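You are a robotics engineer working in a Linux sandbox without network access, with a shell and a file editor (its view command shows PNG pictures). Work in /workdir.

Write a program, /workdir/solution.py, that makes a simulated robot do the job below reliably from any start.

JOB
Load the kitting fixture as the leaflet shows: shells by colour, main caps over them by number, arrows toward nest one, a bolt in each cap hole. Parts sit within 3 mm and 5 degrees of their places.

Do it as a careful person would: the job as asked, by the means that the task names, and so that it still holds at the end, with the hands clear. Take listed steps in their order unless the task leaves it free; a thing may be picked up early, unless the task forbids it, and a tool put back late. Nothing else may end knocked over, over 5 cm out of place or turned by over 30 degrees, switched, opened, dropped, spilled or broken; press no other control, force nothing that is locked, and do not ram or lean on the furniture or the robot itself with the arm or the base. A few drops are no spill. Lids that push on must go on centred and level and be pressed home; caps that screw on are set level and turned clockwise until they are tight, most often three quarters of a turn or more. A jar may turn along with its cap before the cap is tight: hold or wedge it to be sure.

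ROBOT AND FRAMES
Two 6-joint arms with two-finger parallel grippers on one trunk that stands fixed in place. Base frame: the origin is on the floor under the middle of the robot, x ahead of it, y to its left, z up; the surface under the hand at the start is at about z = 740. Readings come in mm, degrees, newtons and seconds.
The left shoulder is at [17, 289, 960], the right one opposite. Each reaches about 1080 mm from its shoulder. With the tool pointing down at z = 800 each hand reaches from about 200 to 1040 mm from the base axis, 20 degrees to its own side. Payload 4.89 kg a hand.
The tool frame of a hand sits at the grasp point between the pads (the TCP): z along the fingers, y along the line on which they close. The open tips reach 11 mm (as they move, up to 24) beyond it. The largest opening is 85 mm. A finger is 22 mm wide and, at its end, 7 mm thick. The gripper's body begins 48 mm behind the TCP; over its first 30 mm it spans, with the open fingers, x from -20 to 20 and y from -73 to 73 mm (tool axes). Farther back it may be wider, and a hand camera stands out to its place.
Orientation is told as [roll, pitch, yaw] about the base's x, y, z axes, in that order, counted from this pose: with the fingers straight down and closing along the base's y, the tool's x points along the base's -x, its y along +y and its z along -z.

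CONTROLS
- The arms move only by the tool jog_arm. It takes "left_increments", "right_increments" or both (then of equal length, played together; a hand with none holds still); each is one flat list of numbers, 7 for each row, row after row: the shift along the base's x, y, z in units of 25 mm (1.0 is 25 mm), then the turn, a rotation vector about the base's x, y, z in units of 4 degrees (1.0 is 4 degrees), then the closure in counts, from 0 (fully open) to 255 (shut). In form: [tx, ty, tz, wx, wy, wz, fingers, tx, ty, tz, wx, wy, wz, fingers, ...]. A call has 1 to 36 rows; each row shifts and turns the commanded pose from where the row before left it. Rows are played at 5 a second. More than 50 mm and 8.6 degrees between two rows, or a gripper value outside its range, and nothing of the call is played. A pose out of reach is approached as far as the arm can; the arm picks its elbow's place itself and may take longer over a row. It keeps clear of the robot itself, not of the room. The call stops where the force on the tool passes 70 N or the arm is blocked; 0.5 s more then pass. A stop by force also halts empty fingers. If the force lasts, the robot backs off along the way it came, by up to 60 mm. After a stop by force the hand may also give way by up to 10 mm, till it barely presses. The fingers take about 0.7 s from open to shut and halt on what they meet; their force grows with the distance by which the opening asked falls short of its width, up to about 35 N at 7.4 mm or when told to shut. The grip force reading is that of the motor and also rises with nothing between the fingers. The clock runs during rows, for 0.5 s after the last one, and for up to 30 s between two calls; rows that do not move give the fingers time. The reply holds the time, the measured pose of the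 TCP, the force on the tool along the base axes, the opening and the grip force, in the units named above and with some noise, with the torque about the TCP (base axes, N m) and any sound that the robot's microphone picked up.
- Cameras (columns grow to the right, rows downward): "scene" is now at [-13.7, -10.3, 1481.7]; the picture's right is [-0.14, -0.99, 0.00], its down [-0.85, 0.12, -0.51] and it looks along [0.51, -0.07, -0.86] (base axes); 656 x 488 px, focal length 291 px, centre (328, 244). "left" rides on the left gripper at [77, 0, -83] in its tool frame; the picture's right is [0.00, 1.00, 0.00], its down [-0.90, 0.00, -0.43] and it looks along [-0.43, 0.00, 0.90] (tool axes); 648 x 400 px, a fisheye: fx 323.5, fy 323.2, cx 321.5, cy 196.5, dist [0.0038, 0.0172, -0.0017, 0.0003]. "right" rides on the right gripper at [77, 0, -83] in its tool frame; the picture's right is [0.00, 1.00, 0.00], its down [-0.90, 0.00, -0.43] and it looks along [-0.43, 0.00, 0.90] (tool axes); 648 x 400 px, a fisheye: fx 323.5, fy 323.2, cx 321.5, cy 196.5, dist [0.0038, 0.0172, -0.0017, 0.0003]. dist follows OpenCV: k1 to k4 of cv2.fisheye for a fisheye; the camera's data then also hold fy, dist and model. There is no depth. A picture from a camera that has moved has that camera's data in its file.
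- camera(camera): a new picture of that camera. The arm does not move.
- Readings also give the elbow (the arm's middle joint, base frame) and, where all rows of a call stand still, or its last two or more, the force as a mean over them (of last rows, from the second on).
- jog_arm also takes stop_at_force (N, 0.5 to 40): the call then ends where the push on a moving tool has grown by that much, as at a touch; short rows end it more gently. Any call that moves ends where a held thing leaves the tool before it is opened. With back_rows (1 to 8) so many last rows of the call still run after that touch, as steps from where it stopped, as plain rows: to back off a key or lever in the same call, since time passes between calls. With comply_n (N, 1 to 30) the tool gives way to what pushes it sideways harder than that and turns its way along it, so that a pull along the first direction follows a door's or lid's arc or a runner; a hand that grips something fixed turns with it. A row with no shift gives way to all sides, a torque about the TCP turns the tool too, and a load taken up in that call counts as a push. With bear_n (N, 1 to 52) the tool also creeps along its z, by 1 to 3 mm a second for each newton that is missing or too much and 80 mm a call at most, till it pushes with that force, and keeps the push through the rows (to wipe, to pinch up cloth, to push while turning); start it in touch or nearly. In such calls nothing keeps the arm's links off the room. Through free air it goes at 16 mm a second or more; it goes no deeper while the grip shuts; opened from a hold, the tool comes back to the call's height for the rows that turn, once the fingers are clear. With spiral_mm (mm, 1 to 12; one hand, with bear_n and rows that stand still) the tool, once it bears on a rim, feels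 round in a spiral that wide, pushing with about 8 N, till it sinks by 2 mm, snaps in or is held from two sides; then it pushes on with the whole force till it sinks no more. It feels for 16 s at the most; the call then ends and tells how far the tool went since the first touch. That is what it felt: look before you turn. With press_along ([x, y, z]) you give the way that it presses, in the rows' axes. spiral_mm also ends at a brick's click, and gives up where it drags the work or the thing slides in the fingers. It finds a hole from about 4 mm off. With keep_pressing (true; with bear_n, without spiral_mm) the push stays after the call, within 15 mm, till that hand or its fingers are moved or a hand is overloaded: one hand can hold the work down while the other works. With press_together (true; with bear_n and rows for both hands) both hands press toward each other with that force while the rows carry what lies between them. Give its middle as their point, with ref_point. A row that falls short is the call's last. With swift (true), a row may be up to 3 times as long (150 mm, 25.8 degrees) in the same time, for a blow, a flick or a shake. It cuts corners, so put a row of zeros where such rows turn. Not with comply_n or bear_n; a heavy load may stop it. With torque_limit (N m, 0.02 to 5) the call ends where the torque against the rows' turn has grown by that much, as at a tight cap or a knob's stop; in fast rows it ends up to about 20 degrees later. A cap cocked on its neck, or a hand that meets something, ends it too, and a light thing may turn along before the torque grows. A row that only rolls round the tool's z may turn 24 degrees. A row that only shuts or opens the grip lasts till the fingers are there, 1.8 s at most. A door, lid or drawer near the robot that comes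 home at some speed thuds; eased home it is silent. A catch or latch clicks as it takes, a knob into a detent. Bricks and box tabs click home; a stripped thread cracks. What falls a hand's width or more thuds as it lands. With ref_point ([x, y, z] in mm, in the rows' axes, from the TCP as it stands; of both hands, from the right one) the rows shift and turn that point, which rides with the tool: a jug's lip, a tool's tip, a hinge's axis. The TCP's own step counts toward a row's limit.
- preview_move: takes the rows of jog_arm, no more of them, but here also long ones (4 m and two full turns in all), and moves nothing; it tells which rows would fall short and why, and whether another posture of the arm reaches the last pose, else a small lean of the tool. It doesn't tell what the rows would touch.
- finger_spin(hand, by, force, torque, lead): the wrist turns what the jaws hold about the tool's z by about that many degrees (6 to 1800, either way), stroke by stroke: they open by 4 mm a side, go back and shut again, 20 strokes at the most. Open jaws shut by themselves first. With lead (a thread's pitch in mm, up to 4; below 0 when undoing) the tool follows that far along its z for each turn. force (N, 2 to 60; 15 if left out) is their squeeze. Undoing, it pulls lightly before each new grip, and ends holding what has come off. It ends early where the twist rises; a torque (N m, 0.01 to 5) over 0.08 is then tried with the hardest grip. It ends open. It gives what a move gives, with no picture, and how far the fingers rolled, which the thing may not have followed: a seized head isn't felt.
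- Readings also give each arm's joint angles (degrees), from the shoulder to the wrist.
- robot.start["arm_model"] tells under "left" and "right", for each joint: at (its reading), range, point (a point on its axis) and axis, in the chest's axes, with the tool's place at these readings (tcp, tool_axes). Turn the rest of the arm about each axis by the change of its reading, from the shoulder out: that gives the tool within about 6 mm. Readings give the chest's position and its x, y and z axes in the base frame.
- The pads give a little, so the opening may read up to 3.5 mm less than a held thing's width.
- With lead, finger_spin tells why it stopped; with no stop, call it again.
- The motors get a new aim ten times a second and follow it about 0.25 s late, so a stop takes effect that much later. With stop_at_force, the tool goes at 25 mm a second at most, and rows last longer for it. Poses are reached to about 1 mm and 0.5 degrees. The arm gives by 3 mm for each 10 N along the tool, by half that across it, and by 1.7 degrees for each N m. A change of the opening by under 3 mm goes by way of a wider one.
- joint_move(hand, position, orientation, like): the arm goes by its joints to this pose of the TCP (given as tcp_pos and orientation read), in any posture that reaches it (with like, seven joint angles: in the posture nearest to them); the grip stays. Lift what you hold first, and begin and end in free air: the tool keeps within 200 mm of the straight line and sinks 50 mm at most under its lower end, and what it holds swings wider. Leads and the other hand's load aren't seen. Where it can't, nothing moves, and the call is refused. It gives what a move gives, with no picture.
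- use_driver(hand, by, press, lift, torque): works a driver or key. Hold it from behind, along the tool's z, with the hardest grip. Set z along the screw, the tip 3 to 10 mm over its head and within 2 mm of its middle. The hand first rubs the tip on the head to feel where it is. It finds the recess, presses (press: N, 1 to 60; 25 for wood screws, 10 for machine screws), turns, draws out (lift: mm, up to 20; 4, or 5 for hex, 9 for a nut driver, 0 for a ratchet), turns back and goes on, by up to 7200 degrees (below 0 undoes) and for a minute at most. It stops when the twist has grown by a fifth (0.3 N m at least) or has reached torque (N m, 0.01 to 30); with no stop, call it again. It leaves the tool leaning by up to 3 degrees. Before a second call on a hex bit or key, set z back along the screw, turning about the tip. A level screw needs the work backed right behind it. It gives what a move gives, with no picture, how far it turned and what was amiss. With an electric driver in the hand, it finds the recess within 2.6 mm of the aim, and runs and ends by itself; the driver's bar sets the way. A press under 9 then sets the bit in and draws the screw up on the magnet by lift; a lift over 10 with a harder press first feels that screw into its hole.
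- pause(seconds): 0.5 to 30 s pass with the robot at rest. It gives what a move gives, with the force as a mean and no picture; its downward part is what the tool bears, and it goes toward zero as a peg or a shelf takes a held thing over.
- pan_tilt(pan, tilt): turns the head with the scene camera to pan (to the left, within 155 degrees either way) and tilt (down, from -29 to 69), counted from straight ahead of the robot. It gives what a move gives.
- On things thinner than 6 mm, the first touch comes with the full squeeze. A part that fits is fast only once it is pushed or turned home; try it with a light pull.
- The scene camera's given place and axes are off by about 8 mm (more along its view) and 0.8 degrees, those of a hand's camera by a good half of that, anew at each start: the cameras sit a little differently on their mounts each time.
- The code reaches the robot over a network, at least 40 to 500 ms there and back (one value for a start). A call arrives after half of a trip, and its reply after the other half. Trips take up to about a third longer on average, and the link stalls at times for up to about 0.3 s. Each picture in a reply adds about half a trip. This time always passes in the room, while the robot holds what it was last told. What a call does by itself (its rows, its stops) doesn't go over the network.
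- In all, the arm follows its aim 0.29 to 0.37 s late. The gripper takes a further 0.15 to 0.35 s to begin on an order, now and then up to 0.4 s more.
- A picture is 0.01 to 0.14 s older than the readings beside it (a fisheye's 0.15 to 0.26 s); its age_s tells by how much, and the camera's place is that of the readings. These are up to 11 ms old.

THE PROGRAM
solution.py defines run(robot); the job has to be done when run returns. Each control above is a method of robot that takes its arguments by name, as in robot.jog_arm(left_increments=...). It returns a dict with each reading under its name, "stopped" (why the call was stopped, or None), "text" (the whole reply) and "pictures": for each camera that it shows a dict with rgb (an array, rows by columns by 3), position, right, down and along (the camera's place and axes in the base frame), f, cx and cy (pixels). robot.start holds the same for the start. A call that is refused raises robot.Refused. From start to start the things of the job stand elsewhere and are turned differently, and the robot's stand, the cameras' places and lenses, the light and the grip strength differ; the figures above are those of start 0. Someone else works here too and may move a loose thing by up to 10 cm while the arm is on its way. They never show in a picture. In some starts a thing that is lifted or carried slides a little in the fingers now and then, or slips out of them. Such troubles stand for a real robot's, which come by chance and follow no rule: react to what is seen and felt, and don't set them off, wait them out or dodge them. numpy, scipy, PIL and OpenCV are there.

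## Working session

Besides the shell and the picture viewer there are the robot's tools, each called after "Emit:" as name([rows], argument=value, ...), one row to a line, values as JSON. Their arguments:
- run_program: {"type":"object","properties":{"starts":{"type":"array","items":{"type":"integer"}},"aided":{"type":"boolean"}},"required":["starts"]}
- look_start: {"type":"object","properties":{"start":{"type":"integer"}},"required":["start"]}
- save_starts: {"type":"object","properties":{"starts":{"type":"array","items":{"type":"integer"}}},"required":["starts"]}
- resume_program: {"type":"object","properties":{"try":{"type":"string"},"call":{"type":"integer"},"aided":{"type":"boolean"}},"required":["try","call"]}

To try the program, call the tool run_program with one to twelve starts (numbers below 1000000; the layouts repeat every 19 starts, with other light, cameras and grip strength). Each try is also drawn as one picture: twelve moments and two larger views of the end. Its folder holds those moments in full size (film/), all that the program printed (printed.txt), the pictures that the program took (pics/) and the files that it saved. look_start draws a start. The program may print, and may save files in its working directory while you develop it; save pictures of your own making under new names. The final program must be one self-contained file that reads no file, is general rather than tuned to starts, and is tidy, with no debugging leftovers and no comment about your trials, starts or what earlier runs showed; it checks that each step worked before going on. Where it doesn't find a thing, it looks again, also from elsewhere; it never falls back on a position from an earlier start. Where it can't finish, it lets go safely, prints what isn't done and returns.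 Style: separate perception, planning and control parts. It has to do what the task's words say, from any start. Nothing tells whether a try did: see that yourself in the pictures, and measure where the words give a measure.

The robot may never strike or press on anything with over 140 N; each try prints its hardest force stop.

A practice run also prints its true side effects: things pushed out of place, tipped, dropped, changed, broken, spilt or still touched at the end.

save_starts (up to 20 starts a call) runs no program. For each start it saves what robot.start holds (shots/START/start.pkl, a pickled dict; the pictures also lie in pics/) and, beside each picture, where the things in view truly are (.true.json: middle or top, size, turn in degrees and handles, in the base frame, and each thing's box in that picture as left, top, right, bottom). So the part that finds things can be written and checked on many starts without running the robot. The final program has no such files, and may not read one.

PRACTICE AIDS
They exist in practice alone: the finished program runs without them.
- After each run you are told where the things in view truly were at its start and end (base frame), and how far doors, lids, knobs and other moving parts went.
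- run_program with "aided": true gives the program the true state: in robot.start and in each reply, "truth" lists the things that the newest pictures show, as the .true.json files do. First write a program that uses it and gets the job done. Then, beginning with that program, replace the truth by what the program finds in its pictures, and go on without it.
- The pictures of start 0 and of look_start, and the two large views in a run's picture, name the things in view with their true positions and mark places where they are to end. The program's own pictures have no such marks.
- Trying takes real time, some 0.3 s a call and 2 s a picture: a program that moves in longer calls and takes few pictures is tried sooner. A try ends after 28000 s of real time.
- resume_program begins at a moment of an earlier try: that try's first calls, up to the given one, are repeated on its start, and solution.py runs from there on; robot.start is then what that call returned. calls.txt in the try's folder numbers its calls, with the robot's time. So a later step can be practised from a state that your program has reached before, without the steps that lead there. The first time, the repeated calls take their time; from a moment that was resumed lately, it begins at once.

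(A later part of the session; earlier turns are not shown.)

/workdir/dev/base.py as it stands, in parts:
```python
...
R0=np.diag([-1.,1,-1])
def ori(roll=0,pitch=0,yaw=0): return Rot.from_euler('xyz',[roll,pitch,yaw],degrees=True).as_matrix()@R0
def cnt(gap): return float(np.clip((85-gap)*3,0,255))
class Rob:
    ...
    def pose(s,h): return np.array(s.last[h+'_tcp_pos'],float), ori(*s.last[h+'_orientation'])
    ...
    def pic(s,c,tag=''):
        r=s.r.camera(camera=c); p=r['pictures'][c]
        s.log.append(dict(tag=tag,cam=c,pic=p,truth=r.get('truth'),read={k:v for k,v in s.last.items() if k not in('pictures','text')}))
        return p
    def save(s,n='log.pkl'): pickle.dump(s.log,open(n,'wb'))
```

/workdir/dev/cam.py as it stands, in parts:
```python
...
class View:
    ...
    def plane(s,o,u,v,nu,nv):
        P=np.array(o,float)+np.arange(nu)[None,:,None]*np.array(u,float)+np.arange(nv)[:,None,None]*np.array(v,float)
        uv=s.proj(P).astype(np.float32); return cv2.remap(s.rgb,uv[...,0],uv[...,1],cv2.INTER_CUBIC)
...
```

View /workdir/v/a.png

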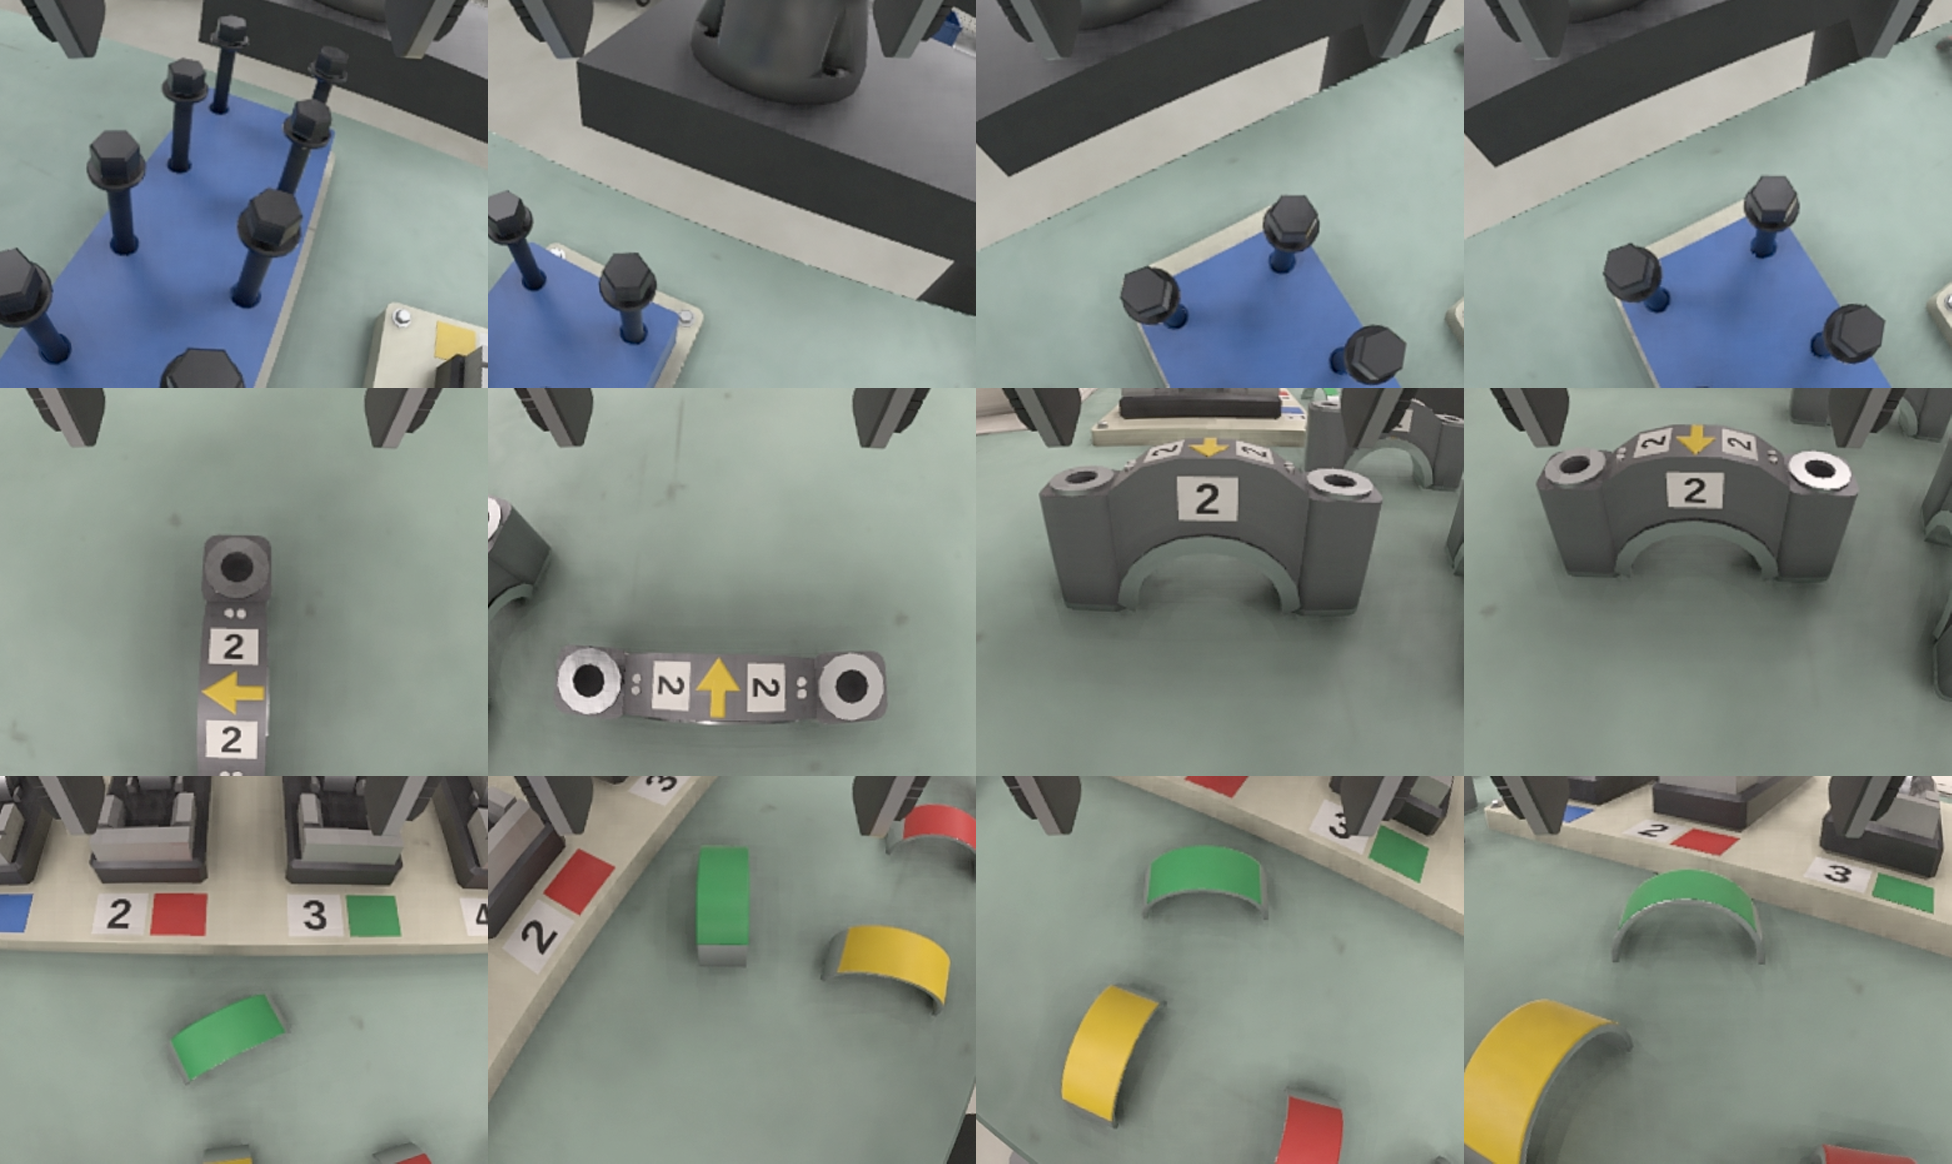

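```bash
cd /workdir; cat > dev/t2.py <<'E'
import sys; sys.path.insert(0,'dev')
from cam import *
L=pickle.load(open('runs/005_start0/log.pkl','rb'))
m=np.load('dev/m0_left.npy')
C=[View(l['pic'],m) for l in L if l['tag']=='cap']; S=[View(l['pic'],m) for l in L if l['tag']=='shell']
def g(im): return (255*(im/255.)**.7).astype(np.uint8)
def show(v,c,u,w,hu,hw,res=.1):
    c,u,w=map(np.array,(c,u,w))
    im=g(v.plane(c-u*hu-w*hw,u*res,w*res,int(2*hu/res),int(2*hw/res)))[:,:,::-1].copy()
    for k in range(-60,61,10):
        x=int((hu+k)/res); y=int((hw+k)/res)
        cv2.line(im,(x,0),(x,2000),(0,0,255) if k else (255,0,0),1); cv2.line(im,(0,y),(2000,y),(0,0,255) if k else (255,0,0),1)
    return cv2.copyMakeBorder(im,0,0,0,1300-im.shape[1],0)
a=np.radians(-91); ex=np.array([np.cos(a),np.sin(a),0]); ey=np.array([-np.sin(a),np.cos(a),0]); c=np.array([470,331,740.]);ez=np.array([0,0,1.])
ims=[show(C[1],c+ez*50,ey,ex,65,16),show(C[1],c+ez*56,ey,ex,65,16),show(C[2],c-ex*11.5+ez*30,ey,-ez,65,35)]
a=np.radians(-152); ex=np.array([np.cos(a),np.sin(a),0]); ey=np.array([-np.sin(a),np.cos(a),0]); c=np.array([343,-46,740.])
ims.append(np.hstack([show(S[3],c+ex*9.5+ez*10,ey,-ez,32,20)[:,:650],show(S[0],c+ez*15,ey,ex,32,20)[:,:650]]))
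cv2.imwrite('v/a.png',np.vstack(ims))
E
python3 dev/t2.py
```

```text
(no output)
```

View /workdir/v/a.png

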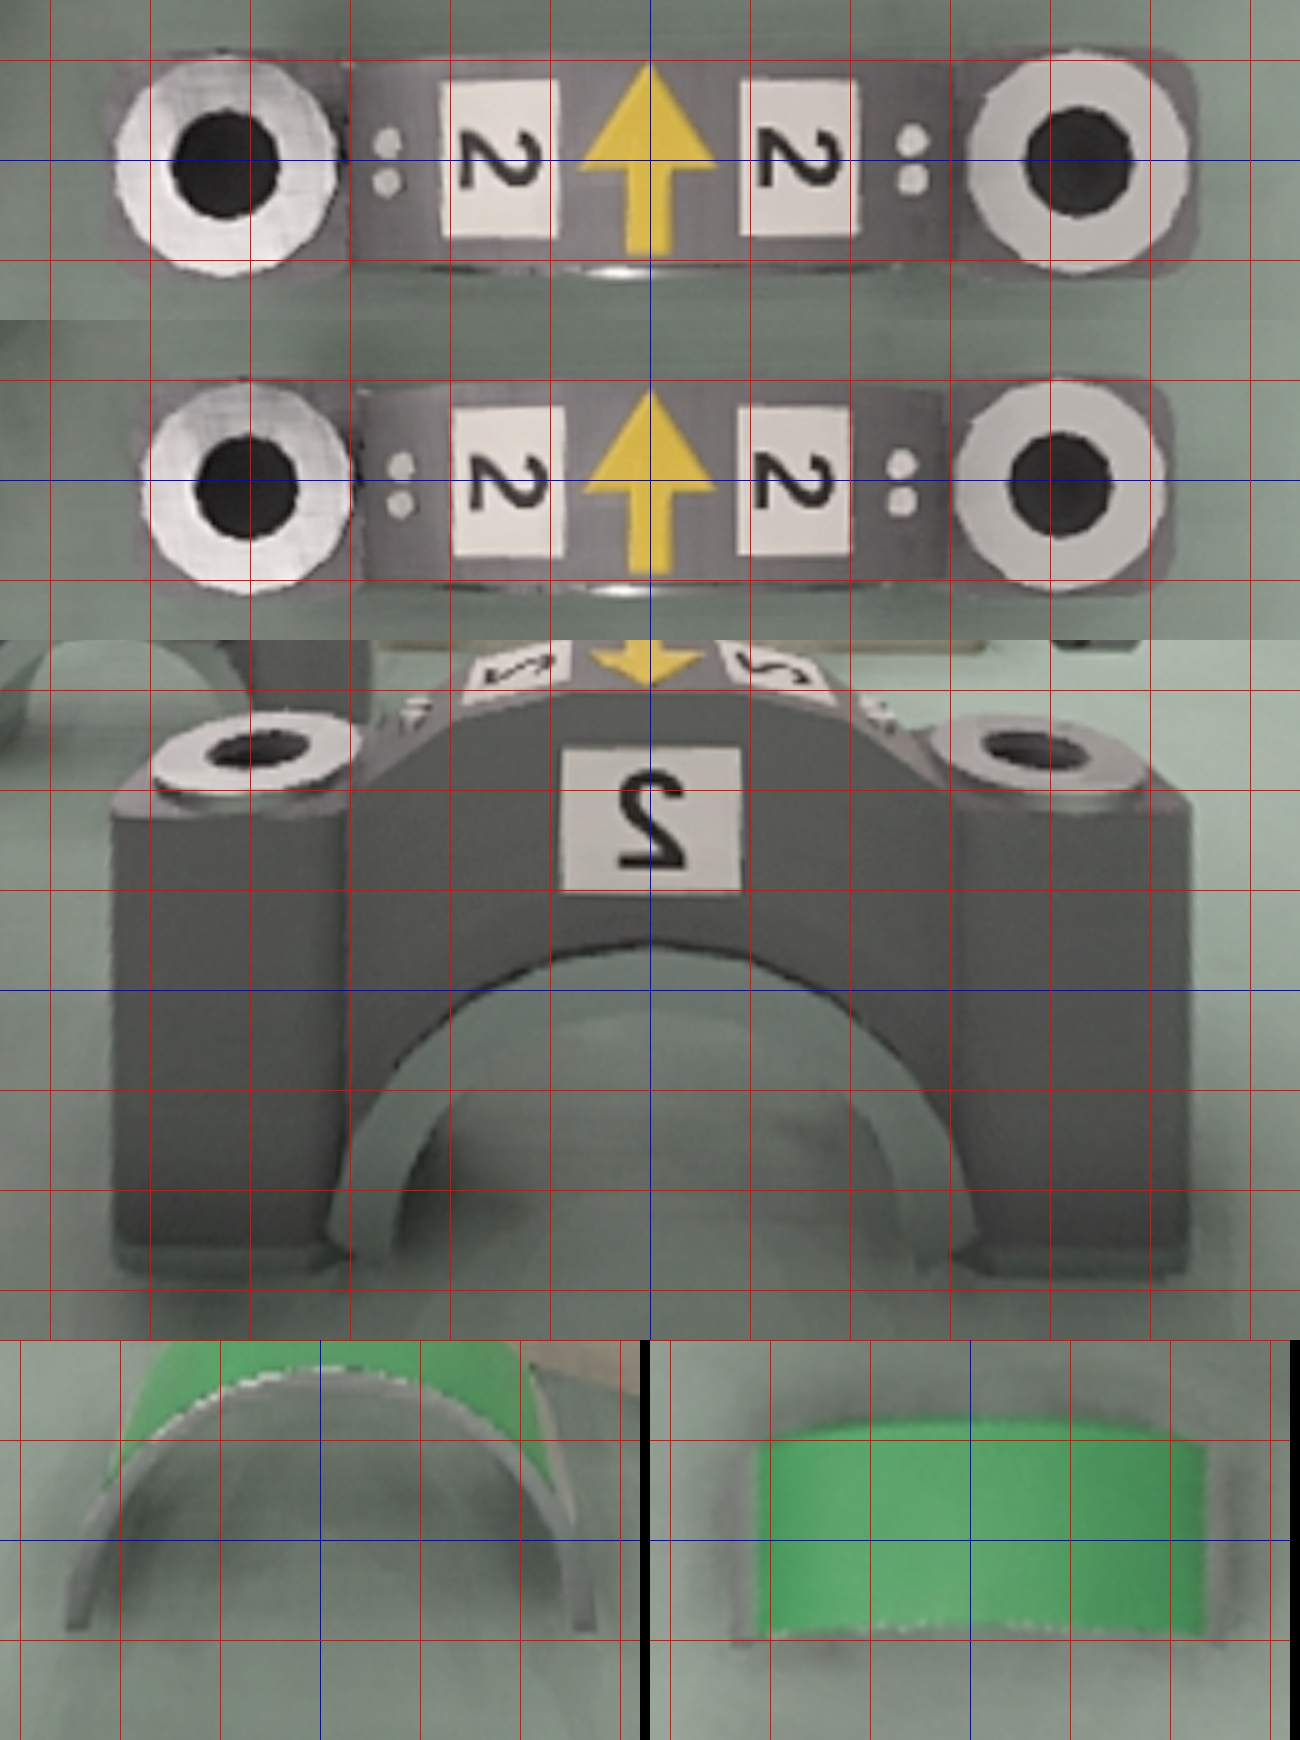

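```bash
cd /workdir; cat > dev/e4.py <<'E'
def j1(h,p):
    dy=p[1]-(420 if h=='left' else -420); dx=p[0]-60; a=np.degrees(np.arctan2(dy,dx)); b=np.degrees(np.arcsin(133/np.hypot(dx,dy)))
    return (-a-b) if h=='left' else (a-b)
def yawok(h,p,y): return abs(j1(h,p)+y if h=='left' else j1(h,p)-y)<168
def run(robot):
    r=Rob(robot); yaw={'left':0,'right':0}
    T=robot.start['truth']
    b0=np.array([t for t in T if 'bolt' in t['name']][0]['centre']); F=np.array([b0[0]+170,b0[1]+316.7])
    def go(h,p,y=None,**k):
        if y is None: y=yaw[h]
        if abs(y-yaw[h])>150:
            r.go(h,(r.aim[h][0]+p)/2,ori(0,0,(y+yaw[h])/2))
        yaw[h]=y; return r.go(h,p,ori(0,0,y),**k)
    def rel(h,i,tag):
        t=r.last['truth'][i]; p,R=r.pose(h)
        print('   ',tag,r.last['clock'],'rel',R.T@(np.array(t['centre'])-p),'dyaw',round((t['yaw']-r.last[h+'_orientation'][2]+90)%180-90,1),'tilt',t['tilt'],'gap',r.last[h+'_finger_gap'],r.last[h+'_grasp_force'],'F',r.last[h+'_wrist_force'],'z',p[2])
    def settle(h,p):
        for k in range(3):
            e=r.pose(h)[0]-p; e[2]=0
            if np.hypot(*e[:2])<.5: break
            r.go(h,r.aim[h][0]-e*.8,hold=1)
    def job(h,i,zg,gopen,dest,dyaws,zc,zdown,sym,show=False):
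        t=r.last['truth'][i]; c=np.array(t['centre']); print(t['name'],c,t['yaw'])
        best=None
        for k in range(-8,9):
            y=t['yaw']+90+sym*k
            for d in dyaws:
                if yawok(h,c,y) and yawok(h,dest,d) and (best is None or abs(y)+abs(d)<best[0]): best=(abs(y)+abs(d),y,d)
        _,y,d=best
        go(h,np.r_[c[:2],zc],y,grip=cnt(gopen))
        t=r.last['truth'][i]
        if np.linalg.norm(t['centre']-c)>2: print('MOVED',t); return job(h,i,zg,gopen,dest,dyaws,zc,zdown,sym)
        go(h,np.r_[c[:2],zg],hold=1,step=25); settle(h,np.r_[c[:2],zg])
        r.go(h,grip=255,hold=3); rel(h,i,'grip')
        x=go(h,np.r_[c[:2],zc],step=25); rel(h,i,'lift')
        if x['stopped']: print(x['text'][:300]); robot.pause(seconds=2); r.last=robot.pause(seconds=1); print(r.last['truth'][i]); return
        x=go(h,np.r_[dest,zc],d,step=30,hold=1); rel(h,i,'carry')
        if x['stopped']: print(x['text'][:300]); robot.pause(seconds=2); r.last=robot.pause(seconds=1); print(r.last['truth'][i]); return
        go(h,np.r_[dest,zdown[0]],step=20,hold=1); settle(h,np.r_[dest,zdown[0]]); rel(h,i,'hover')
        if show: r.pic(h,'held')
        r.go(h,r.aim[h][0]-[0,0,zdown[0]-zdown[1]],step=4,stop_at_force=8); rel(h,i,'down')
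        r.go(h,grip=cnt(gopen),hold=3); go(h,np.r_[dest,zc]); t=r.last['truth'][i]; print('    end',np.array(t['centre'])-np.r_[dest,0],t['yaw'],t['tilt'])
    nest=lambda k: F+[0,93*(2-k)]
    go('right',np.r_[b0[0]+100,b0[1]-50,1000])
    for k,i in enumerate([i for i,t in enumerate(T) if 'shell' in t['name']]): job('left',i,782,40,nest(k+1),[0],860,(835,812),180,k==0)
    for k,i in enumerate([i for i,t in enumerate(T) if 'cap' in t['name']]): job('left',i,794,46,nest(4-k),[0],880,(855,824),180,k==0)
    go('left',np.r_[F[0],F[1]+450,950])
    for k,i in enumerate([i for i,t in enumerate(T) if 'bolt' in t['name']]): job('right',i,857,36,nest(1+k//2)+[43-86*(k%2),0],[0],965,(945,880),60,k==0)
    r.save()
E
cat dev/base.py dev/e4.py > solution.py
```

```text
(no output)
```

Emit:
run_program(starts=[0], aided=true)

```text
start 0: the program ran to its end; ended at 376 s after 205 calls; force stops 0; side effects: none; picture: runs/006_start0/film.png
truly, at the start (base frame, mm): blue bearing shell middle [336.0, 129.0, 753.0], turned -54.0 degrees; main cap middle [356.0, 208.0, 769.0], turned -96.0 degrees; flange bolt middle [315.0, -417.0, 794.0], turned -90.0 degrees; flange bolt middle [370.0, -417.0, 794.0], turned -73.0 degrees; red bearing shell middle [260.0, -182.0, 753.0], turned 72.0 degrees; main cap middle [470.0, 331.0, 769.0], turned -91.0 degrees; flange bolt middle [425.0, -417.0, 794.0], turned -56.0 degrees; flange bolt middle [480.0, -417.0, 794.0], turned -39.0 degrees; green bearing shell middle [343.0, -46.0, 753.0], turned -152.0 degrees; main cap middle [720.0, 252.0, 769.0], turned -13.0 degrees; flange bolt middle [535.0, -417.0, 794.0], turned -22.0 degrees; flange bolt middle [315.0, -473.0, 794.0], turned -5.0 degrees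; red bearing shell middle [265.0, -125.0, 753.0], turned 101.0 degrees; main cap middle [274.0, 302.0, 769.0], turned 174.0 degrees; flange bolt middle [370.0, -473.0, 794.0], turned 12.0 degrees; flange bolt middle [425.0, -473.0, 794.0], turned 29.0 degrees
truly, at the end (base frame, mm): blue bearing shell middle [485.0, -7.0, 787.0], turned -90.0 degrees; main cap middle [485.0, -286.0, 803.0], turned -90.0 degrees; flange bolt middle [528.0, -7.0, 820.0], turned -90.0 degrees; flange bolt middle [444.0, -6.0, 820.0], turned -90.0 degrees; red bearing shell middle [485.0, -100.0, 787.0], turned 90.0 degrees; main cap middle [485.0, -193.0, 803.0], turned -90.0 degrees; flange bolt middle [528.0, -100.0, 820.0], turned -30.0 degrees; flange bolt middle [443.0, -100.0, 820.0], turned -30.0 degrees; green bearing shell middle [485.0, -193.0, 787.0], turned -90.0 degrees; main cap middle [486.0, -100.0, 803.0], turned -90.0 degrees; flange bolt middle [529.0, -192.0, 820.0], turned -30.0 degrees; flange bolt middle [441.0, -194.0, 820.0], turned -30.0 degrees; main cap middle [274.0, 302.0, 769.0], turned 174.0 degrees; flange bolt middle [527.0, -286.0, 820.0], turned 30.0 degrees; flange bolt middle [442.0, -287.0, 820.0], turned 44.0 degrees; yellow bearing shell middle [269.0, -50.0, 753.0], turned -81.0 degrees
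p 16.4 34.5 F [1.5, -0.8, 1.2] z 882.6
    end [  1.    0.3 820. ] -30.0 0
flange bolt [ 535. -417.  794.] -22.0
    grip 290.6 rel [-0.6   0.09 63.1 ] dyaw -30.1 tilt 0 gap 16.7 34.9 F [1.1, -1.4, 0.2] z 857.1
    lift 292.4 rel [-0.52  0.1  62.4 ] dyaw -30.1 tilt 0 gap 16.7 35.0 F [-0.5, 0.3, -1.1] z 964.4
    carry 294.9 rel [-1.13 -0.11 62.89] dyaw -30.2 tilt 0 gap 16.7 35.1 F [-0.3, 0.1, -0.2] z 963.9
    hover 296.1 rel [-1.12 -0.21 62.6 ] dyaw -30.2 tilt 0 gap 16.7 35.0 F [0.5, 0.1, 0.0] z 944.6
    down 300.2 rel [-0.82 -0.21 63.5 ] dyaw -30.2 tilt 0 gap 16.7 34.9 F [-1.1, 0.1, 3.6] z 883.5
    end [  1.    1.3 820. ] -30.0 0
flange bolt [ 315. -473.  794.] -5.0
    grip 311.3 rel [-0.18  0.13 63.  ] dyaw -29.9 tilt 0 gap 17.0 34.8 F [0.1, 0.1, 1.2] z 857.0
    lift 313.1 rel [-0.8   0.06 62.6 ] dyaw -29.9 tilt 0 gap 17.0 34.6 F [0.6, 0.5, -0.6] z 965.6
    carry 316.2 rel [-0.42  0.01 62.5 ] dyaw -29.9 tilt 0 gap 17.0 34.5 F [0.0, -0.1, -0.3] z 965.5
    hover 319.7 rel [-0.42 -0.38 62.1 ] dyaw -29.9 tilt 0 gap 17.0 35.0 F [0.5, 0.6, -0.8] z 946.1
    down 323.8 rel [-0.92  0.02 62.8 ] dyaw -30.0 tilt 0 gap 17.0 34.5 F [-0.1, -0.1, 3.0] z 882.8
    end [ -1.   -0.7 820. ] -30.0 0
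flange bolt [ 370. -473.  794.] 12.0
    grip 335.9 rel [-0.05  0.35 63.2 ] dyaw 29.8 tilt 0 gap 17.0 34.8 F [0.0, -0.7, 1.3] z 857.2
    lift 337.7 rel [ 0.08  0.62 63.2 ] dyaw 29.8 tilt 0 gap 17.0 34.9 F [-1.2, -0.3, -0.9] z 967.2
    carry 340.4 rel [-0.02 -0.01 62.5 ] dyaw 30.0 tilt 1 gap 17.0 34.4 F [0.1, 0.3, -0.6] z 963.5
    hover 343.9 rel [ 0.38  0.1  62.5 ] dyaw 30.0 tilt 0 gap 17.0 34.7 F [-0.1, 0.1, -1.6] z 945.5
    down 348.1 rel [ 0.29  0.6  63.4 ] dyaw 30.0 tilt 0 gap 17.0 35.0 F [0.6, -0.2, 2.4] z 883.4
    end [ -1.    0.3 820. ] 30.0 0
flange bolt [ 425. -473.  794.] 29.0
    grip 359.6 rel [-1.33 -0.15 64.7 ] dyaw 30.0 tilt 0 gap 17.0 35.0 F [0.2, 0.5, -0.1] z 859.7
    lift 361.3 rel [-1.14 -0.26 65.3 ] dyaw 30.0 tilt 0 gap 17.0 34.6 F [-0.2, -0.1, -0.6] z 967.3
    carry 363.7 rel [-0.93  0.2  65.8 ] dyaw 42.0 tilt 0 gap 16.6 34.2 F [-0.9, -0.4, 0.3] z 965.8
    hover 368.3 rel [-0.53 -0.19 65.6 ] dyaw 42.0 tilt 0 gap 16.6 35.2 F [0.4, -0.1, 0.5] z 946.6
STOP stopped in row 17 (right hand): the force on the tool changed by as much as was asked; the commanded pose now lies on the row's line, as far along as the tool got
    down 372.7 rel [-1.53  0.41 65.09] dyaw 44.0 tilt 0 gap 16.6 34.6 F [0.0, -0.5, 0.7] z 886.1
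    end [  0.   -0.7 820. ] 44.0 0
```

```bash
cd /workdir; grep -v -e lift -e carry -e STOP runs/006_start0/printed.txt | head -62 | cut -c1-130; python3 - <<'E'
import pickle,cv2,numpy as np
L=pickle.load(open('runs/006_start0/log.pkl','rb'))
def g(im): return (255*(im/255.)**.8).astype(np.uint8)
ims=[g(l['pic']['rgb'][::-1,::-1,::-1]) for l in L]
ims=[cv2.resize(i[0:330,200:450],None,fx=2,fy=2,interpolation=cv2.INTER_CUBIC) for i in ims]
cv2.imwrite('v/a.png',np.hstack(ims))
E
```

```text
blue bearing shell [336. 129. 753.] -54.0
    grip 11.3 rel [ 0.88  0.25 29.4 ] dyaw -90.0 tilt 1 gap 18.7 34.4 F [0.6, 0.7, 0.4] z 782.4
    hover 17.7 rel [ 0.25  0.2  29.  ] dyaw 89.9 tilt 1 gap 18.7 34.5 F [0.6, -0.2, -0.8] z 835.0
    down 19.9 rel [ 0.25  0.6  29.3 ] dyaw 89.9 tilt 0 gap 18.7 34.9 F [0.7, 0.6, 0.1] z 816.3
    end [  0.    0.3 787. ] -90.0 0
red bearing shell [ 260. -182.  753.] 72.0
    grip 32.6 rel [ 0.67  0.4  28.4 ] dyaw -89.9 tilt 0 gap 19.1 35.0 F [0.4, 0.5, -0.2] z 781.4
    hover 39.2 rel [ 1.3   0.29 27.9 ] dyaw 89.4 tilt 0 gap 19.1 35.1 F [0.0, 0.7, -0.7] z 834.9
    down 41.3 rel [ 0.85  0.2  28.3 ] dyaw -89.8 tilt 0 gap 19.1 34.5 F [-0.1, 0.7, 0.2] z 815.3
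    end [  0.    0.3 787. ] 90.0 0
green bearing shell [343. -46. 753.] -152.0
    grip 51.9 rel [ 0.41 -0.03 29.3 ] dyaw 89.8 tilt 0 gap 18.7 34.8 F [0.0, 0.1, 0.1] z 782.3
    hover 58.5 rel [-0.15 -0.35 29.3 ] dyaw -90.0 tilt 0 gap 18.7 34.9 F [-0.9, 0.2, -0.9] z 834.3
    down 60.6 rel [-0.2   0.55 29.3 ] dyaw 89.9 tilt 0 gap 18.7 34.8 F [-0.1, 0.6, 0.8] z 816.3
    end [  0.    0.3 787. ] -90.0 0
red bearing shell [ 265. -125.  753.] 101.0
    grip 69.4 rel [-0.04 -0.31 28.1 ] dyaw -89.8 tilt 0 gap 18.7 34.7 F [-0.4, 0.3, -0.4] z 781.1
    hover 78.8 rel [ 0.55 -0.01 27.4 ] dyaw -90.0 tilt 0 gap 18.7 35.4 F [-0.1, 0.0, -1.5] z 834.4
    down 80.7 rel [ 0.45 -0.15 27.8 ] dyaw -90.0 tilt 0 gap 18.7 34.9 F [-1.6, 0.2, 6.0] z 814.8
    end [  0.    0.3 787. ] 90.0 0
main cap [356. 208. 769.] -96.0
    grip 93.7 rel [ 0.21 -0.12 25.7 ] dyaw -89.7 tilt 0 gap 24.1 34.6 F [0.3, 0.1, 0.6] z 794.7
    hover 102.4 rel [ 1.2   0.45 25.6 ] dyaw 89.9 tilt 0 gap 24.1 34.6 F [-0.5, 0.7, -5.7] z 855.6
    down 105.2 rel [ 1.35 -0.11 25.6 ] dyaw 89.9 tilt 0 gap 24.1 34.8 F [0.6, -0.2, -4.0] z 828.6
    end [  0.    0.3 803. ] -90.0 0
main cap [470. 331. 769.] -91.0
    grip 116.8 rel [ 0.01 -0.06 25.1 ] dyaw -89.7 tilt 0 gap 24.0 35.0 F [-0.6, 0.3, 0.7] z 794.1
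    hover 127.7 rel [ 0.35 -0.34 25.4 ] dyaw -89.6 tilt 0 gap 24.0 34.9 F [-0.1, -0.4, -6.1] z 854.4
    down 130.2 rel [ 0.3   0.27 25.2 ] dyaw -89.7 tilt 0 gap 24.0 34.1 F [0.1, 1.0, -5.3] z 828.2
    end [  0.    0.3 803. ] -90.0 0
main cap [720. 252. 769.] -13.0
    grip 143.6 rel [-0.57 -0.45 24.5 ] dyaw 89.9 tilt 0 gap 24.0 34.2 F [-0.2, 0.1, 0.9] z 793.5
    hover 153.9 rel [-0.28 -0.28 25.2 ] dyaw 89.6 tilt 0 gap 24.0 34.5 F [0.5, -0.3, -6.3] z 854.2
    down 156.4 rel [-0.89  0.47 24.59] dyaw 89.7 tilt 0 gap 24.0 35.1 F [-0.1, 0.7, -6.3] z 827.6
    end [  1.    0.3 803. ] -90.0 0
main cap [274. 302. 769.] 174.0
    grip 167.2 rel [-0.23 -0.4  60.6 ] dyaw -90.0 tilt 0 gap 0.0 25.6 F [0.0, -0.9, -0.3] z 829.6
    hover 177.1 rel [212.57 309.09 122.78] dyaw -5.9 tilt 0 gap 0.0 25.8 F [-0.1, 0.5, 0.0] z 890.9
    down 179.6 rel [212.56 309.05  91.88] dyaw -5.9 tilt 0 gap 0.0 25.6 F [0.2, -0.6, 0.6] z 860.0
    end [-211.   309.3  769. ] 174.0 0
flange bolt [ 315. -417.  794.] -90.0
    grip 194.7 rel [-0.39 -0.69 61.4 ] dyaw 89.9 tilt 0 gap 16.7 34.6 F [-0.1, 0.2, -0.2] z 856.4
    hover 201.8 rel [-0.18  0.11 61.7 ] dyaw 89.9 tilt 0 gap 16.7 34.5 F [0.1, -0.2, 0.1] z 943.7
    down 206.2 rel [ 0.21 -0.38 61.1 ] dyaw 89.9 tilt 1 gap 16.7 34.8 F [-0.8, -0.9, 3.6] z 882.1
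    end [  0.    0.3 820. ] -90.0 0
flange bolt [ 370. -417.  794.] -73.0
    grip 220.2 rel [ 0.25  0.67 62.3 ] dyaw 89.9 tilt 0 gap 17.0 34.7 F [0.2, 0.3, -0.5] z 857.3
    hover 228.0 rel [-0.51  0.51 62.5 ] dyaw 89.9 tilt 0 gap 17.0 34.8 F [0.6, -0.1, -0.9] z 945.5
    down 232.2 rel [-0.21 -0.19 63.  ] dyaw 89.9 tilt 0 gap 17.0 35.3 F [0.2, 0.1, 7.6] z 883.0
    end [  2.    1.3 820. ] -90.0 0
flange bolt [ 425. -417.  794.] -56.0
    grip 246.0 rel [ 0.45 -0.11 63.6 ] dyaw -30.3 tilt 0 gap 16.7 34.4 F [-0.1, 0.6, -0.7] z 858.6
    hover 253.4 rel [ 0.09  0.34 63.8 ] dyaw -30.3 tilt 0 gap 16.7 34.3 F [0.5, 0.0, -0.9] z 946.8
    down 257.9 rel [ 0.89  0.44 64.6 ] dyaw -30.3 tilt 0 gap 16.7 34.8 F [0.4, -0.6, 0.9] z 884.6
    end [  0.    0.3 820. ] -30.0 0
flange bolt [ 480. -417.  794.] -39.0
    grip 270.9 rel [ 0.87 -0.61 61.49] dyaw -29.9 tilt 0 gap 16.4 34.5 F [0.2, -0.1, 0.8] z 856.5
    hover 276.9 rel [ 1.12  0.17 62.3 ] dyaw -29.9 tilt 0 gap 16.4 35.2 F [-0.8, 0.3, -0.6] z 945.3
    down 281.2 rel [-0.68  0.08 61.61] dyaw -29.9 tilt 2 gap 16.4 34.5 F [1.5, -0.8, 1.2] z 882.6
    end [  1.    0.3 820. ] -30.0 0
flange bolt [ 535. -417.  794.] -22.0
    grip 290.6 rel [-0.6   0.09 63.1 ] dyaw -30.1 tilt 0 gap 16.7 34.9 F [1.1, -1.4, 0.2] z 857.1
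```

View /workdir/v/a.png

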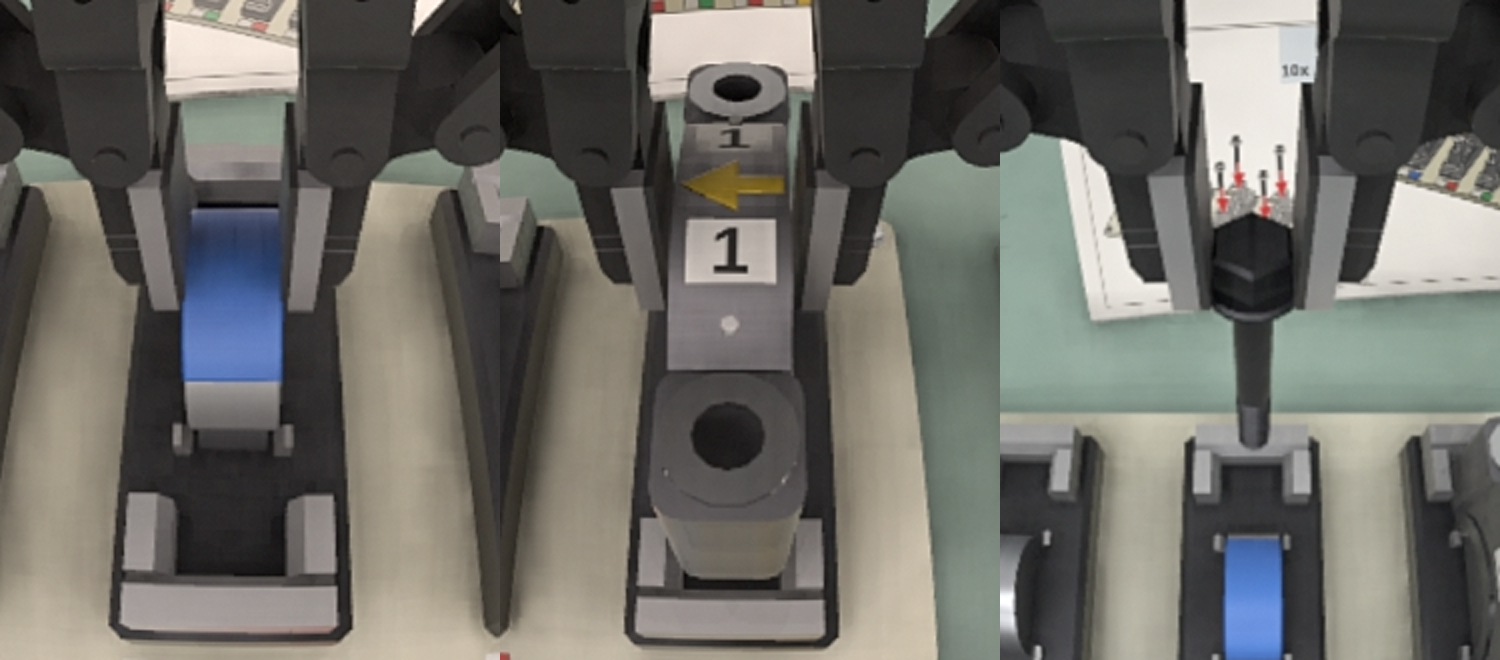

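```bash
cd /workdir; cat > dev/e5.py <<'E'
def run(robot):
    r=Rob(robot)
    r.go('right',[500,-550,1000])
    r.go('left',[450,250,900])
    def prev(h,p,y,zc=880):
        p0=r.aim[h][0]; d=np.r_[p[:2],zc]-p0
        rows=[*(d/50),0,0,y/8,0]*2+[0,0,(p[2]-zc)/25,0,0,0,0]
        return robot.preview_move(**{h+'_increments':[float(v) for v in rows]})
    x=prev('left',[274,302,794],84); print(x)
    x=prev('left',[274,302,794],-96); print(x['text'])
    x=prev('left',[400,302,794],0); print(x)
    x=prev('left',[230,302,794],0); print(x['text'])
    x=prev('left',[260,0,782],0); print(x['text'])
    x=prev('left',[260,-200,782],0); print(x['text'])
E
cat dev/base.py dev/e5.py > solution.py
```

```text
(no output)
```

Emit:
run_program(starts=[0], aided=true)

```text
start 0: the program ran to its end; ended at 4 s after 8 calls; force stops 0; side effects: none; picture: runs/007_start0/film.png
truly, at the start (base frame, mm): blue bearing shell middle [336.0, 129.0, 753.0], turned -54.0 degrees; main cap middle [356.0, 208.0, 769.0], turned -96.0 degrees; flange bolt middle [315.0, -417.0, 794.0], turned -90.0 degrees; flange bolt middle [370.0, -417.0, 794.0], turned -73.0 degrees; red bearing shell middle [260.0, -182.0, 753.0], turned 72.0 degrees; main cap middle [470.0, 331.0, 769.0], turned -91.0 degrees; flange bolt middle [425.0, -417.0, 794.0], turned -56.0 degrees; flange bolt middle [480.0, -417.0, 794.0], turned -39.0 degrees; green bearing shell middle [343.0, -46.0, 753.0], turned -152.0 degrees; main cap middle [720.0, 252.0, 769.0], turned -13.0 degrees; flange bolt middle [535.0, -417.0, 794.0], turned -22.0 degrees; flange bolt middle [315.0, -473.0, 794.0], turned -5.0 degrees; red bearing shell middle [265.0, -125.0, 753.0], turned 101.0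 degrees; main cap middle [274.0, 302.0, 769.0], turned 174.0 degrees; flange bolt middle [370.0, -473.0, 794.0], turned 12.0 degrees; flange bolt middle [425.0, -473.0, 794.0], turned 29.0 degrees
truly, at the end (base frame, mm): blue bearing shell middle [336.0, 129.0, 753.0], turned -54.0 degrees; main cap middle [356.0, 208.0, 769.0], turned -96.0 degrees; flange bolt middle [315.0, -417.0, 794.0], turned -90.0 degrees; flange bolt middle [370.0, -417.0, 794.0], turned -73.0 degrees; red bearing shell middle [260.0, -182.0, 753.0], turned 72.0 degrees; main cap middle [470.0, 331.0, 769.0], turned -91.0 degrees; flange bolt middle [425.0, -417.0, 794.0], turned -56.0 degrees; flange bolt middle [480.0, -417.0, 794.0], turned -39.0 degrees; green bearing shell middle [343.0, -46.0, 753.0], turned -152.0 degrees; main cap middle [720.0, 252.0, 769.0], turned -13.0 degrees; flange bolt middle [535.0, -417.0, 794.0], turned -22.0 degrees; flange bolt middle [315.0, -473.0, 794.0], turned -5.0 degrees; red bearing shell middle [265.0, -125.0, 753.0], turned 101.0 degrees; main cap middle [274.0, 302.0, 769.0], turned 174.0 degrees; flange bolt middle [370.0, -473.0, 794.0], turned 12.0 degrees; flange bolt middle [425.0, -473.0, 794.0], turned 29.0 degrees
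.0], 'yaw': -54.0, 'tilt': 0, 'foot_top_z': [740.0, 767.0]}, {'name': 'main cap', 'centre': [356.0, 208.0, 769.0], 'size': [24.0, 112.0, 58.0], 'yaw': -96.0, 'tilt': 0, 'foot_top_z': [740.0, 798.0]}, {'name': 'flange bolt', 'centre': [315.0, -417.0, 794.0], 'size': [21.0, 21.0, 93.0], 'yaw': -90.0, 'tilt': 0, 'foot_top_z': [748.0, 841.0]}, {'name': 'flange bolt', 'centre': [370.0, -417.0, 794.0], 'size': [21.0, 21.0, 93.0], 'yaw': -73.0, 'tilt': 0, 'foot_top_z': [748.0, 841.0]}, {'name': 'red bearing shell', 'centre': [260.0, -182.0, 753.0], 'size': [19.0, 53.0, 27.0], 'yaw': 72.0, 'tilt': 0, 'foot_top_z': [740.0, 767.0]}, {'name': 'main cap', 'centre': [470.0, 331.0, 769.0], 'size': [24.0, 112.0, 58.0], 'yaw': -91.0, 'tilt': 0, 'foot_top_z': [740.0, 798.0]}, {'name': 'flange bolt', 'centre': [425.0, -417.0, 794.0], 'size': [21.0, 21.0, 93.0], 'yaw': -56.0, 'tilt': 0, 'foot_top_z': [748.0, 841.0]}, {'name': 'flange bolt', 'centre': [480.0, -417.0, 794.0], 'size': [21.0, 21.0, 93.0], 'yaw': -39.0, 'tilt': 0, 'foot_top_z': [748.0, 841.0]}, {'name': 'green bearing shell', 'centre': [343.0, -46.0, 753.0], 'size': [19.0, 53.0, 27.0], 'yaw': -152.0, 'tilt': 0, 'foot_top_z': [740.0, 767.0]}, {'name': 'main cap', 'centre': [720.0, 252.0, 769.0], 'size': [24.0, 112.0, 58.0], 'yaw': -13.0, 'tilt': 0, 'foot_top_z': [740.0, 798.0]}, {'name': 'flange bolt', 'centre': [535.0, -417.0, 794.0], 'size': [21.0, 21.0, 93.0], 'yaw': -22.0, 'tilt': 0, 'foot_top_z': [748.0, 841.0]}, {'name': 'flange bolt', 'centre': [315.0, -473.0, 794.0], 'size': [21.0, 21.0, 93.0], 'yaw': -5.0, 'tilt': 0, 'foot_top_z': [748.0, 841.0]}, {'name': 'red bearing shell', 'centre': [265.0, -125.0, 753.0], 'size': [19.0, 53.0, 27.0], 'yaw': 101.0, 'tilt': 0, 'foot_top_z': [740.0, 767.0]}, {'name': 'main cap', 'centre':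 [274.0, 302.0, 769.0], 'size': [24.0, 112.0, 58.0], 'yaw': 174.0, 'tilt': 0, 'foot_top_z': [740.0, 798.0]}, {'name': 'flange bolt', 'centre': [370.0, -473.0, 794.0], 'size': [21.0, 21.0, 93.0], 'yaw': 12.0, 'tilt': 0, 'foot_top_z': [748.0, 841.0]}, {'name': 'flange bolt', 'centre': [425.0, -473.0, 794.0], 'size': [21.0, 21.0, 93.0], 'yaw': 29.0, 'tilt': 0, 'foot_top_z': [748.0, 841.0]}], 'pictures': {}}
left hand would fall short: row 2, 3 (row 2: the arm would meet the robot's body; short by 18.0 mm and 0.0 degrees; no clear posture reaches the last pose from here; it does with the tool turned by [0.0, 15.0, 0.0] degrees about the base axes)
every row is in reach
every row is in reach
```

```bash
cd /workdir; cut -c1-700 $(ls -d runs/* | tail -1)/printed.txt
```

```text
{'stopped': None, 'text': "left hand would fall short: row 3 (row 3: the arm would meet the robot's body; short by 35.0 mm and 0.0 degrees; no clear posture reaches the last pose from here; it does with the tool turned by [-2.0, -15.0, 0.0] degrees about the base axes)", 'left hand would fall short': "row 3 (row 3: the arm would meet the robot's body; short by 35.0 mm and 0.0 degrees; no clear posture reaches the last pose from here; it does with the tool turned by [-2.0, -15.0, 0.0] degrees about the base axes)", 'truth': [{'name': 'blue bearing shell', 'centre': [336.0, 129.0, 753.0], 'size': [19.0, 53.0, 27.0], 'yaw': -54.0, 'tilt': 0, 'foot_top_z': [740.0, 767.0]}, {'name': 'main cap', '
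left hand would fall short: row 3 (row 3: the arm would meet the robot's body; short by 34.0 mm and 0.0 degrees; no clear posture reaches the last pose from here; it does with the tool turned by [2.0, 15.0, 0.0] degrees about the base axes)
{'stopped': None, 'text': 'every row is in reach', 'every row is in reach': '', 'truth': [{'name': 'blue bearing shell', 'centre': [336.0, 129.0, 753.0], 'size': [19.0, 53.0, 27.0], 'yaw': -54.0, 'tilt': 0, 'foot_top_z': [740.0, 767.0]}, {'name': 'main cap', 'centre': [356.0, 208.0, 769.0], 'size': [24.0, 112.0, 58.0], 'yaw': -96.0, 'tilt': 0, 'foot_top_z': [740.0, 798.0]}, {'name': 'flange bolt', 'centre': [315.0, -417.0, 794.0], 'size': [21.0, 21.0, 93.0], 'yaw': -90.0, 'tilt': 0, 'foot_top_z': [748.0, 841.0]}, {'name': 'flange bolt', 'centre': [370.0, -417.0, 794.0], 'size': [21.0, 21.0, 93.0], 'yaw': -73.0, 'tilt': 0, 'foot_top_z': [748.0, 841.0]}, {'name': 'red bearing shell', 'centre':
left hand would fall short: row 2, 3 (row 2: the arm would meet the robot's body; short by 18.0 mm and 0.0 degrees; no clear posture reaches the last pose from here; it does with the tool turned by [0.0, 15.0, 0.0] degrees about the base axes)
every row is in reach
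every row is in reach
```

```bash
cd /workdir; cat > dev/e5.py <<'E'
import re
def run(robot):
    r=Rob(robot)
    r.go('right',[500,-600,1000])
    r.go('left',[500,600,1000])
    def line(h,y,z,yaw,pitch=0):
        p0=r.aim[h][0]; d=np.r_[460,y,z]-p0
        w=np.degrees(Rot.from_matrix(Rot.from_euler('y',pitch,degrees=True).as_matrix()@ori(0,0,yaw)@R0.T).as_rotvec())
        rows=[*(d/25),*(w/4),0]+[-.4,0,0,0,0,0,0]*28
        t=robot.preview_move(**{h+'_increments':[float(v) for v in rows]})['text']
        m=re.search(r'row (\d+)',t)
        return 460-10*(int(m.group(1))-2) if m else 180
    for h in ('left','right'):
        for z,yaw,pitch in ((782,0,0),(794,90,0),(860,0,0),(960,0,0),(794,0,15)):
            print(h,z,yaw,pitch,[(y,line(h,y,z,yaw,pitch)) for y in ((-300,-100,100,200,270,340,410,480,550) if h=='left' else (-550,-480,-410,-340,-270,-200,-100,100,300,400,500))])
E
cat dev/base.py dev/e5.py > solution.py
```

```text
(no output)
```

Emit:
run_program(starts=[0], aided=true)

```text
start 0: the program ran to its end; ended at 15 s after 102 calls; force stops 0; side effects: none; picture: runs/008_start0/film.png
truly, at the start (base frame, mm): blue bearing shell middle [336.0, 129.0, 753.0], turned -54.0 degrees; main cap middle [356.0, 208.0, 769.0], turned -96.0 degrees; flange bolt middle [315.0, -417.0, 794.0], turned -90.0 degrees; flange bolt middle [370.0, -417.0, 794.0], turned -73.0 degrees; red bearing shell middle [260.0, -182.0, 753.0], turned 72.0 degrees; main cap middle [470.0, 331.0, 769.0], turned -91.0 degrees; flange bolt middle [425.0, -417.0, 794.0], turned -56.0 degrees; flange bolt middle [480.0, -417.0, 794.0], turned -39.0 degrees; green bearing shell middle [343.0, -46.0, 753.0], turned -152.0 degrees; main cap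 middle [720.0, 252.0, 769.0], turned -13.0 degrees; flange bolt middle [535.0, -417.0, 794.0], turned -22.0 degrees; flange bolt middle [315.0, -473.0, 794.0], turned -5.0 degrees; red bearing shell middle [265.0, -125.0, 753.0], turned 101.0 degrees; main cap middle [274.0, 302.0, 769.0], turned 174.0 degrees; flange bolt middle [370.0, -473.0, 794.0], turned 12.0 degrees; flange bolt middle [425.0, -473.0, 794.0], turned 29.0 degrees
truly, at the end (base frame, mm): blue bearing shell middle [336.0, 129.0, 753.0], turned -54.0 degrees; main cap middle [356.0, 208.0, 769.0], turned -96.0 degrees; flange bolt middle [315.0, -417.0, 794.0], turned -90.0 degrees; flange bolt middle [370.0, -417.0, 794.0], turned -73.0 degrees; red bearing shell middle [260.0, -182.0, 753.0], turned 72.0 degrees; main cap middle [470.0, 331.0, 769.0], turned -91.0 degrees; flange bolt middle [425.0, -417.0, 794.0], turned -56.0 degrees; flange bolt middle [480.0, -417.0, 794.0], turned -39.0 degrees; green bearing shell middle [343.0, -46.0, 753.0], turned -152.0 degrees; main cap middle [720.0, 252.0, 769.0], turned -13.0 degrees; flange bolt middle [535.0, -417.0, 794.0], turned -22.0 degrees; flange bolt middle [315.0, -473.0, 794.0], turned -5.0 degrees; red bearing shell middle [265.0, -125.0, 753.0], turned 101.0 degrees; main cap middle [274.0, 302.0, 769.0], turned 174.0 degrees; flange bolt middle [370.0, -473.0, 794.0], turned 12.0 degrees; flange bolt middle [425.0, -473.0, 794.0], turned 29.0 degrees
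left 782 0 0 [(-300, 300), (-100, 180), (100, 180), (200, 220), (270, 290), (340, 320), (410, 330), (480, 330), (550, 300)]
left 794 90 0 [(-300, 280), (-100, 220), (100, 220), (200, 220), (270, 280), (340, 320), (410, 330), (480, 320), (550, 290)]
left 860 0 0 [(-300, 330), (-100, 180), (100, 180), (200, 180), (270, 240), (340, 270), (410, 270), (480, 260), (550, 230)]
left 960 0 0 [(-300, 310), (-100, 180), (100, 180), (200, 180), (270, 180), (340, 220), (410, 250), (480, 250), (550, 220)]
left 794 0 15 [(-300, 290), (-100, 180), (100, 180), (200, 180), (270, 210), (340, 240), (410, 260), (480, 250), (550, 230)]
right 782 0 0 [(-550, 300), (-480, 330), (-410, 330), (-340, 320), (-270, 290), (-200, 220), (-100, 180), (100, 180), (300, 300), (400, 320), (500, 470)]
right 794 90 0 [(-550, 290), (-480, 320), (-410, 330), (-340, 320), (-270, 280), (-200, 220), (-100, 220), (100, 220), (300, 280), (400, 320), (500, 470)]
right 860 0 0 [(-550, 230), (-480, 260), (-410, 270), (-340, 270), (-270, 240), (-200, 180), (-100, 180), (100, 180), (300, 330), (400, 280), (500, 470)]
right 960 0 0 [(-550, 220), (-480, 250), (-410, 250), (-340, 220), (-270, 180), (-200, 180), (-100, 180), (100, 180), (300, 310), (400, 470), (500, 470)]
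right 794 0 15 [(-550, 230), (-480, 250), (-410, 260), (-340, 240), (-270, 210), (-200, 180), (-100, 180), (100, 180), (300, 290), (400, 470), (500, 470)]
```

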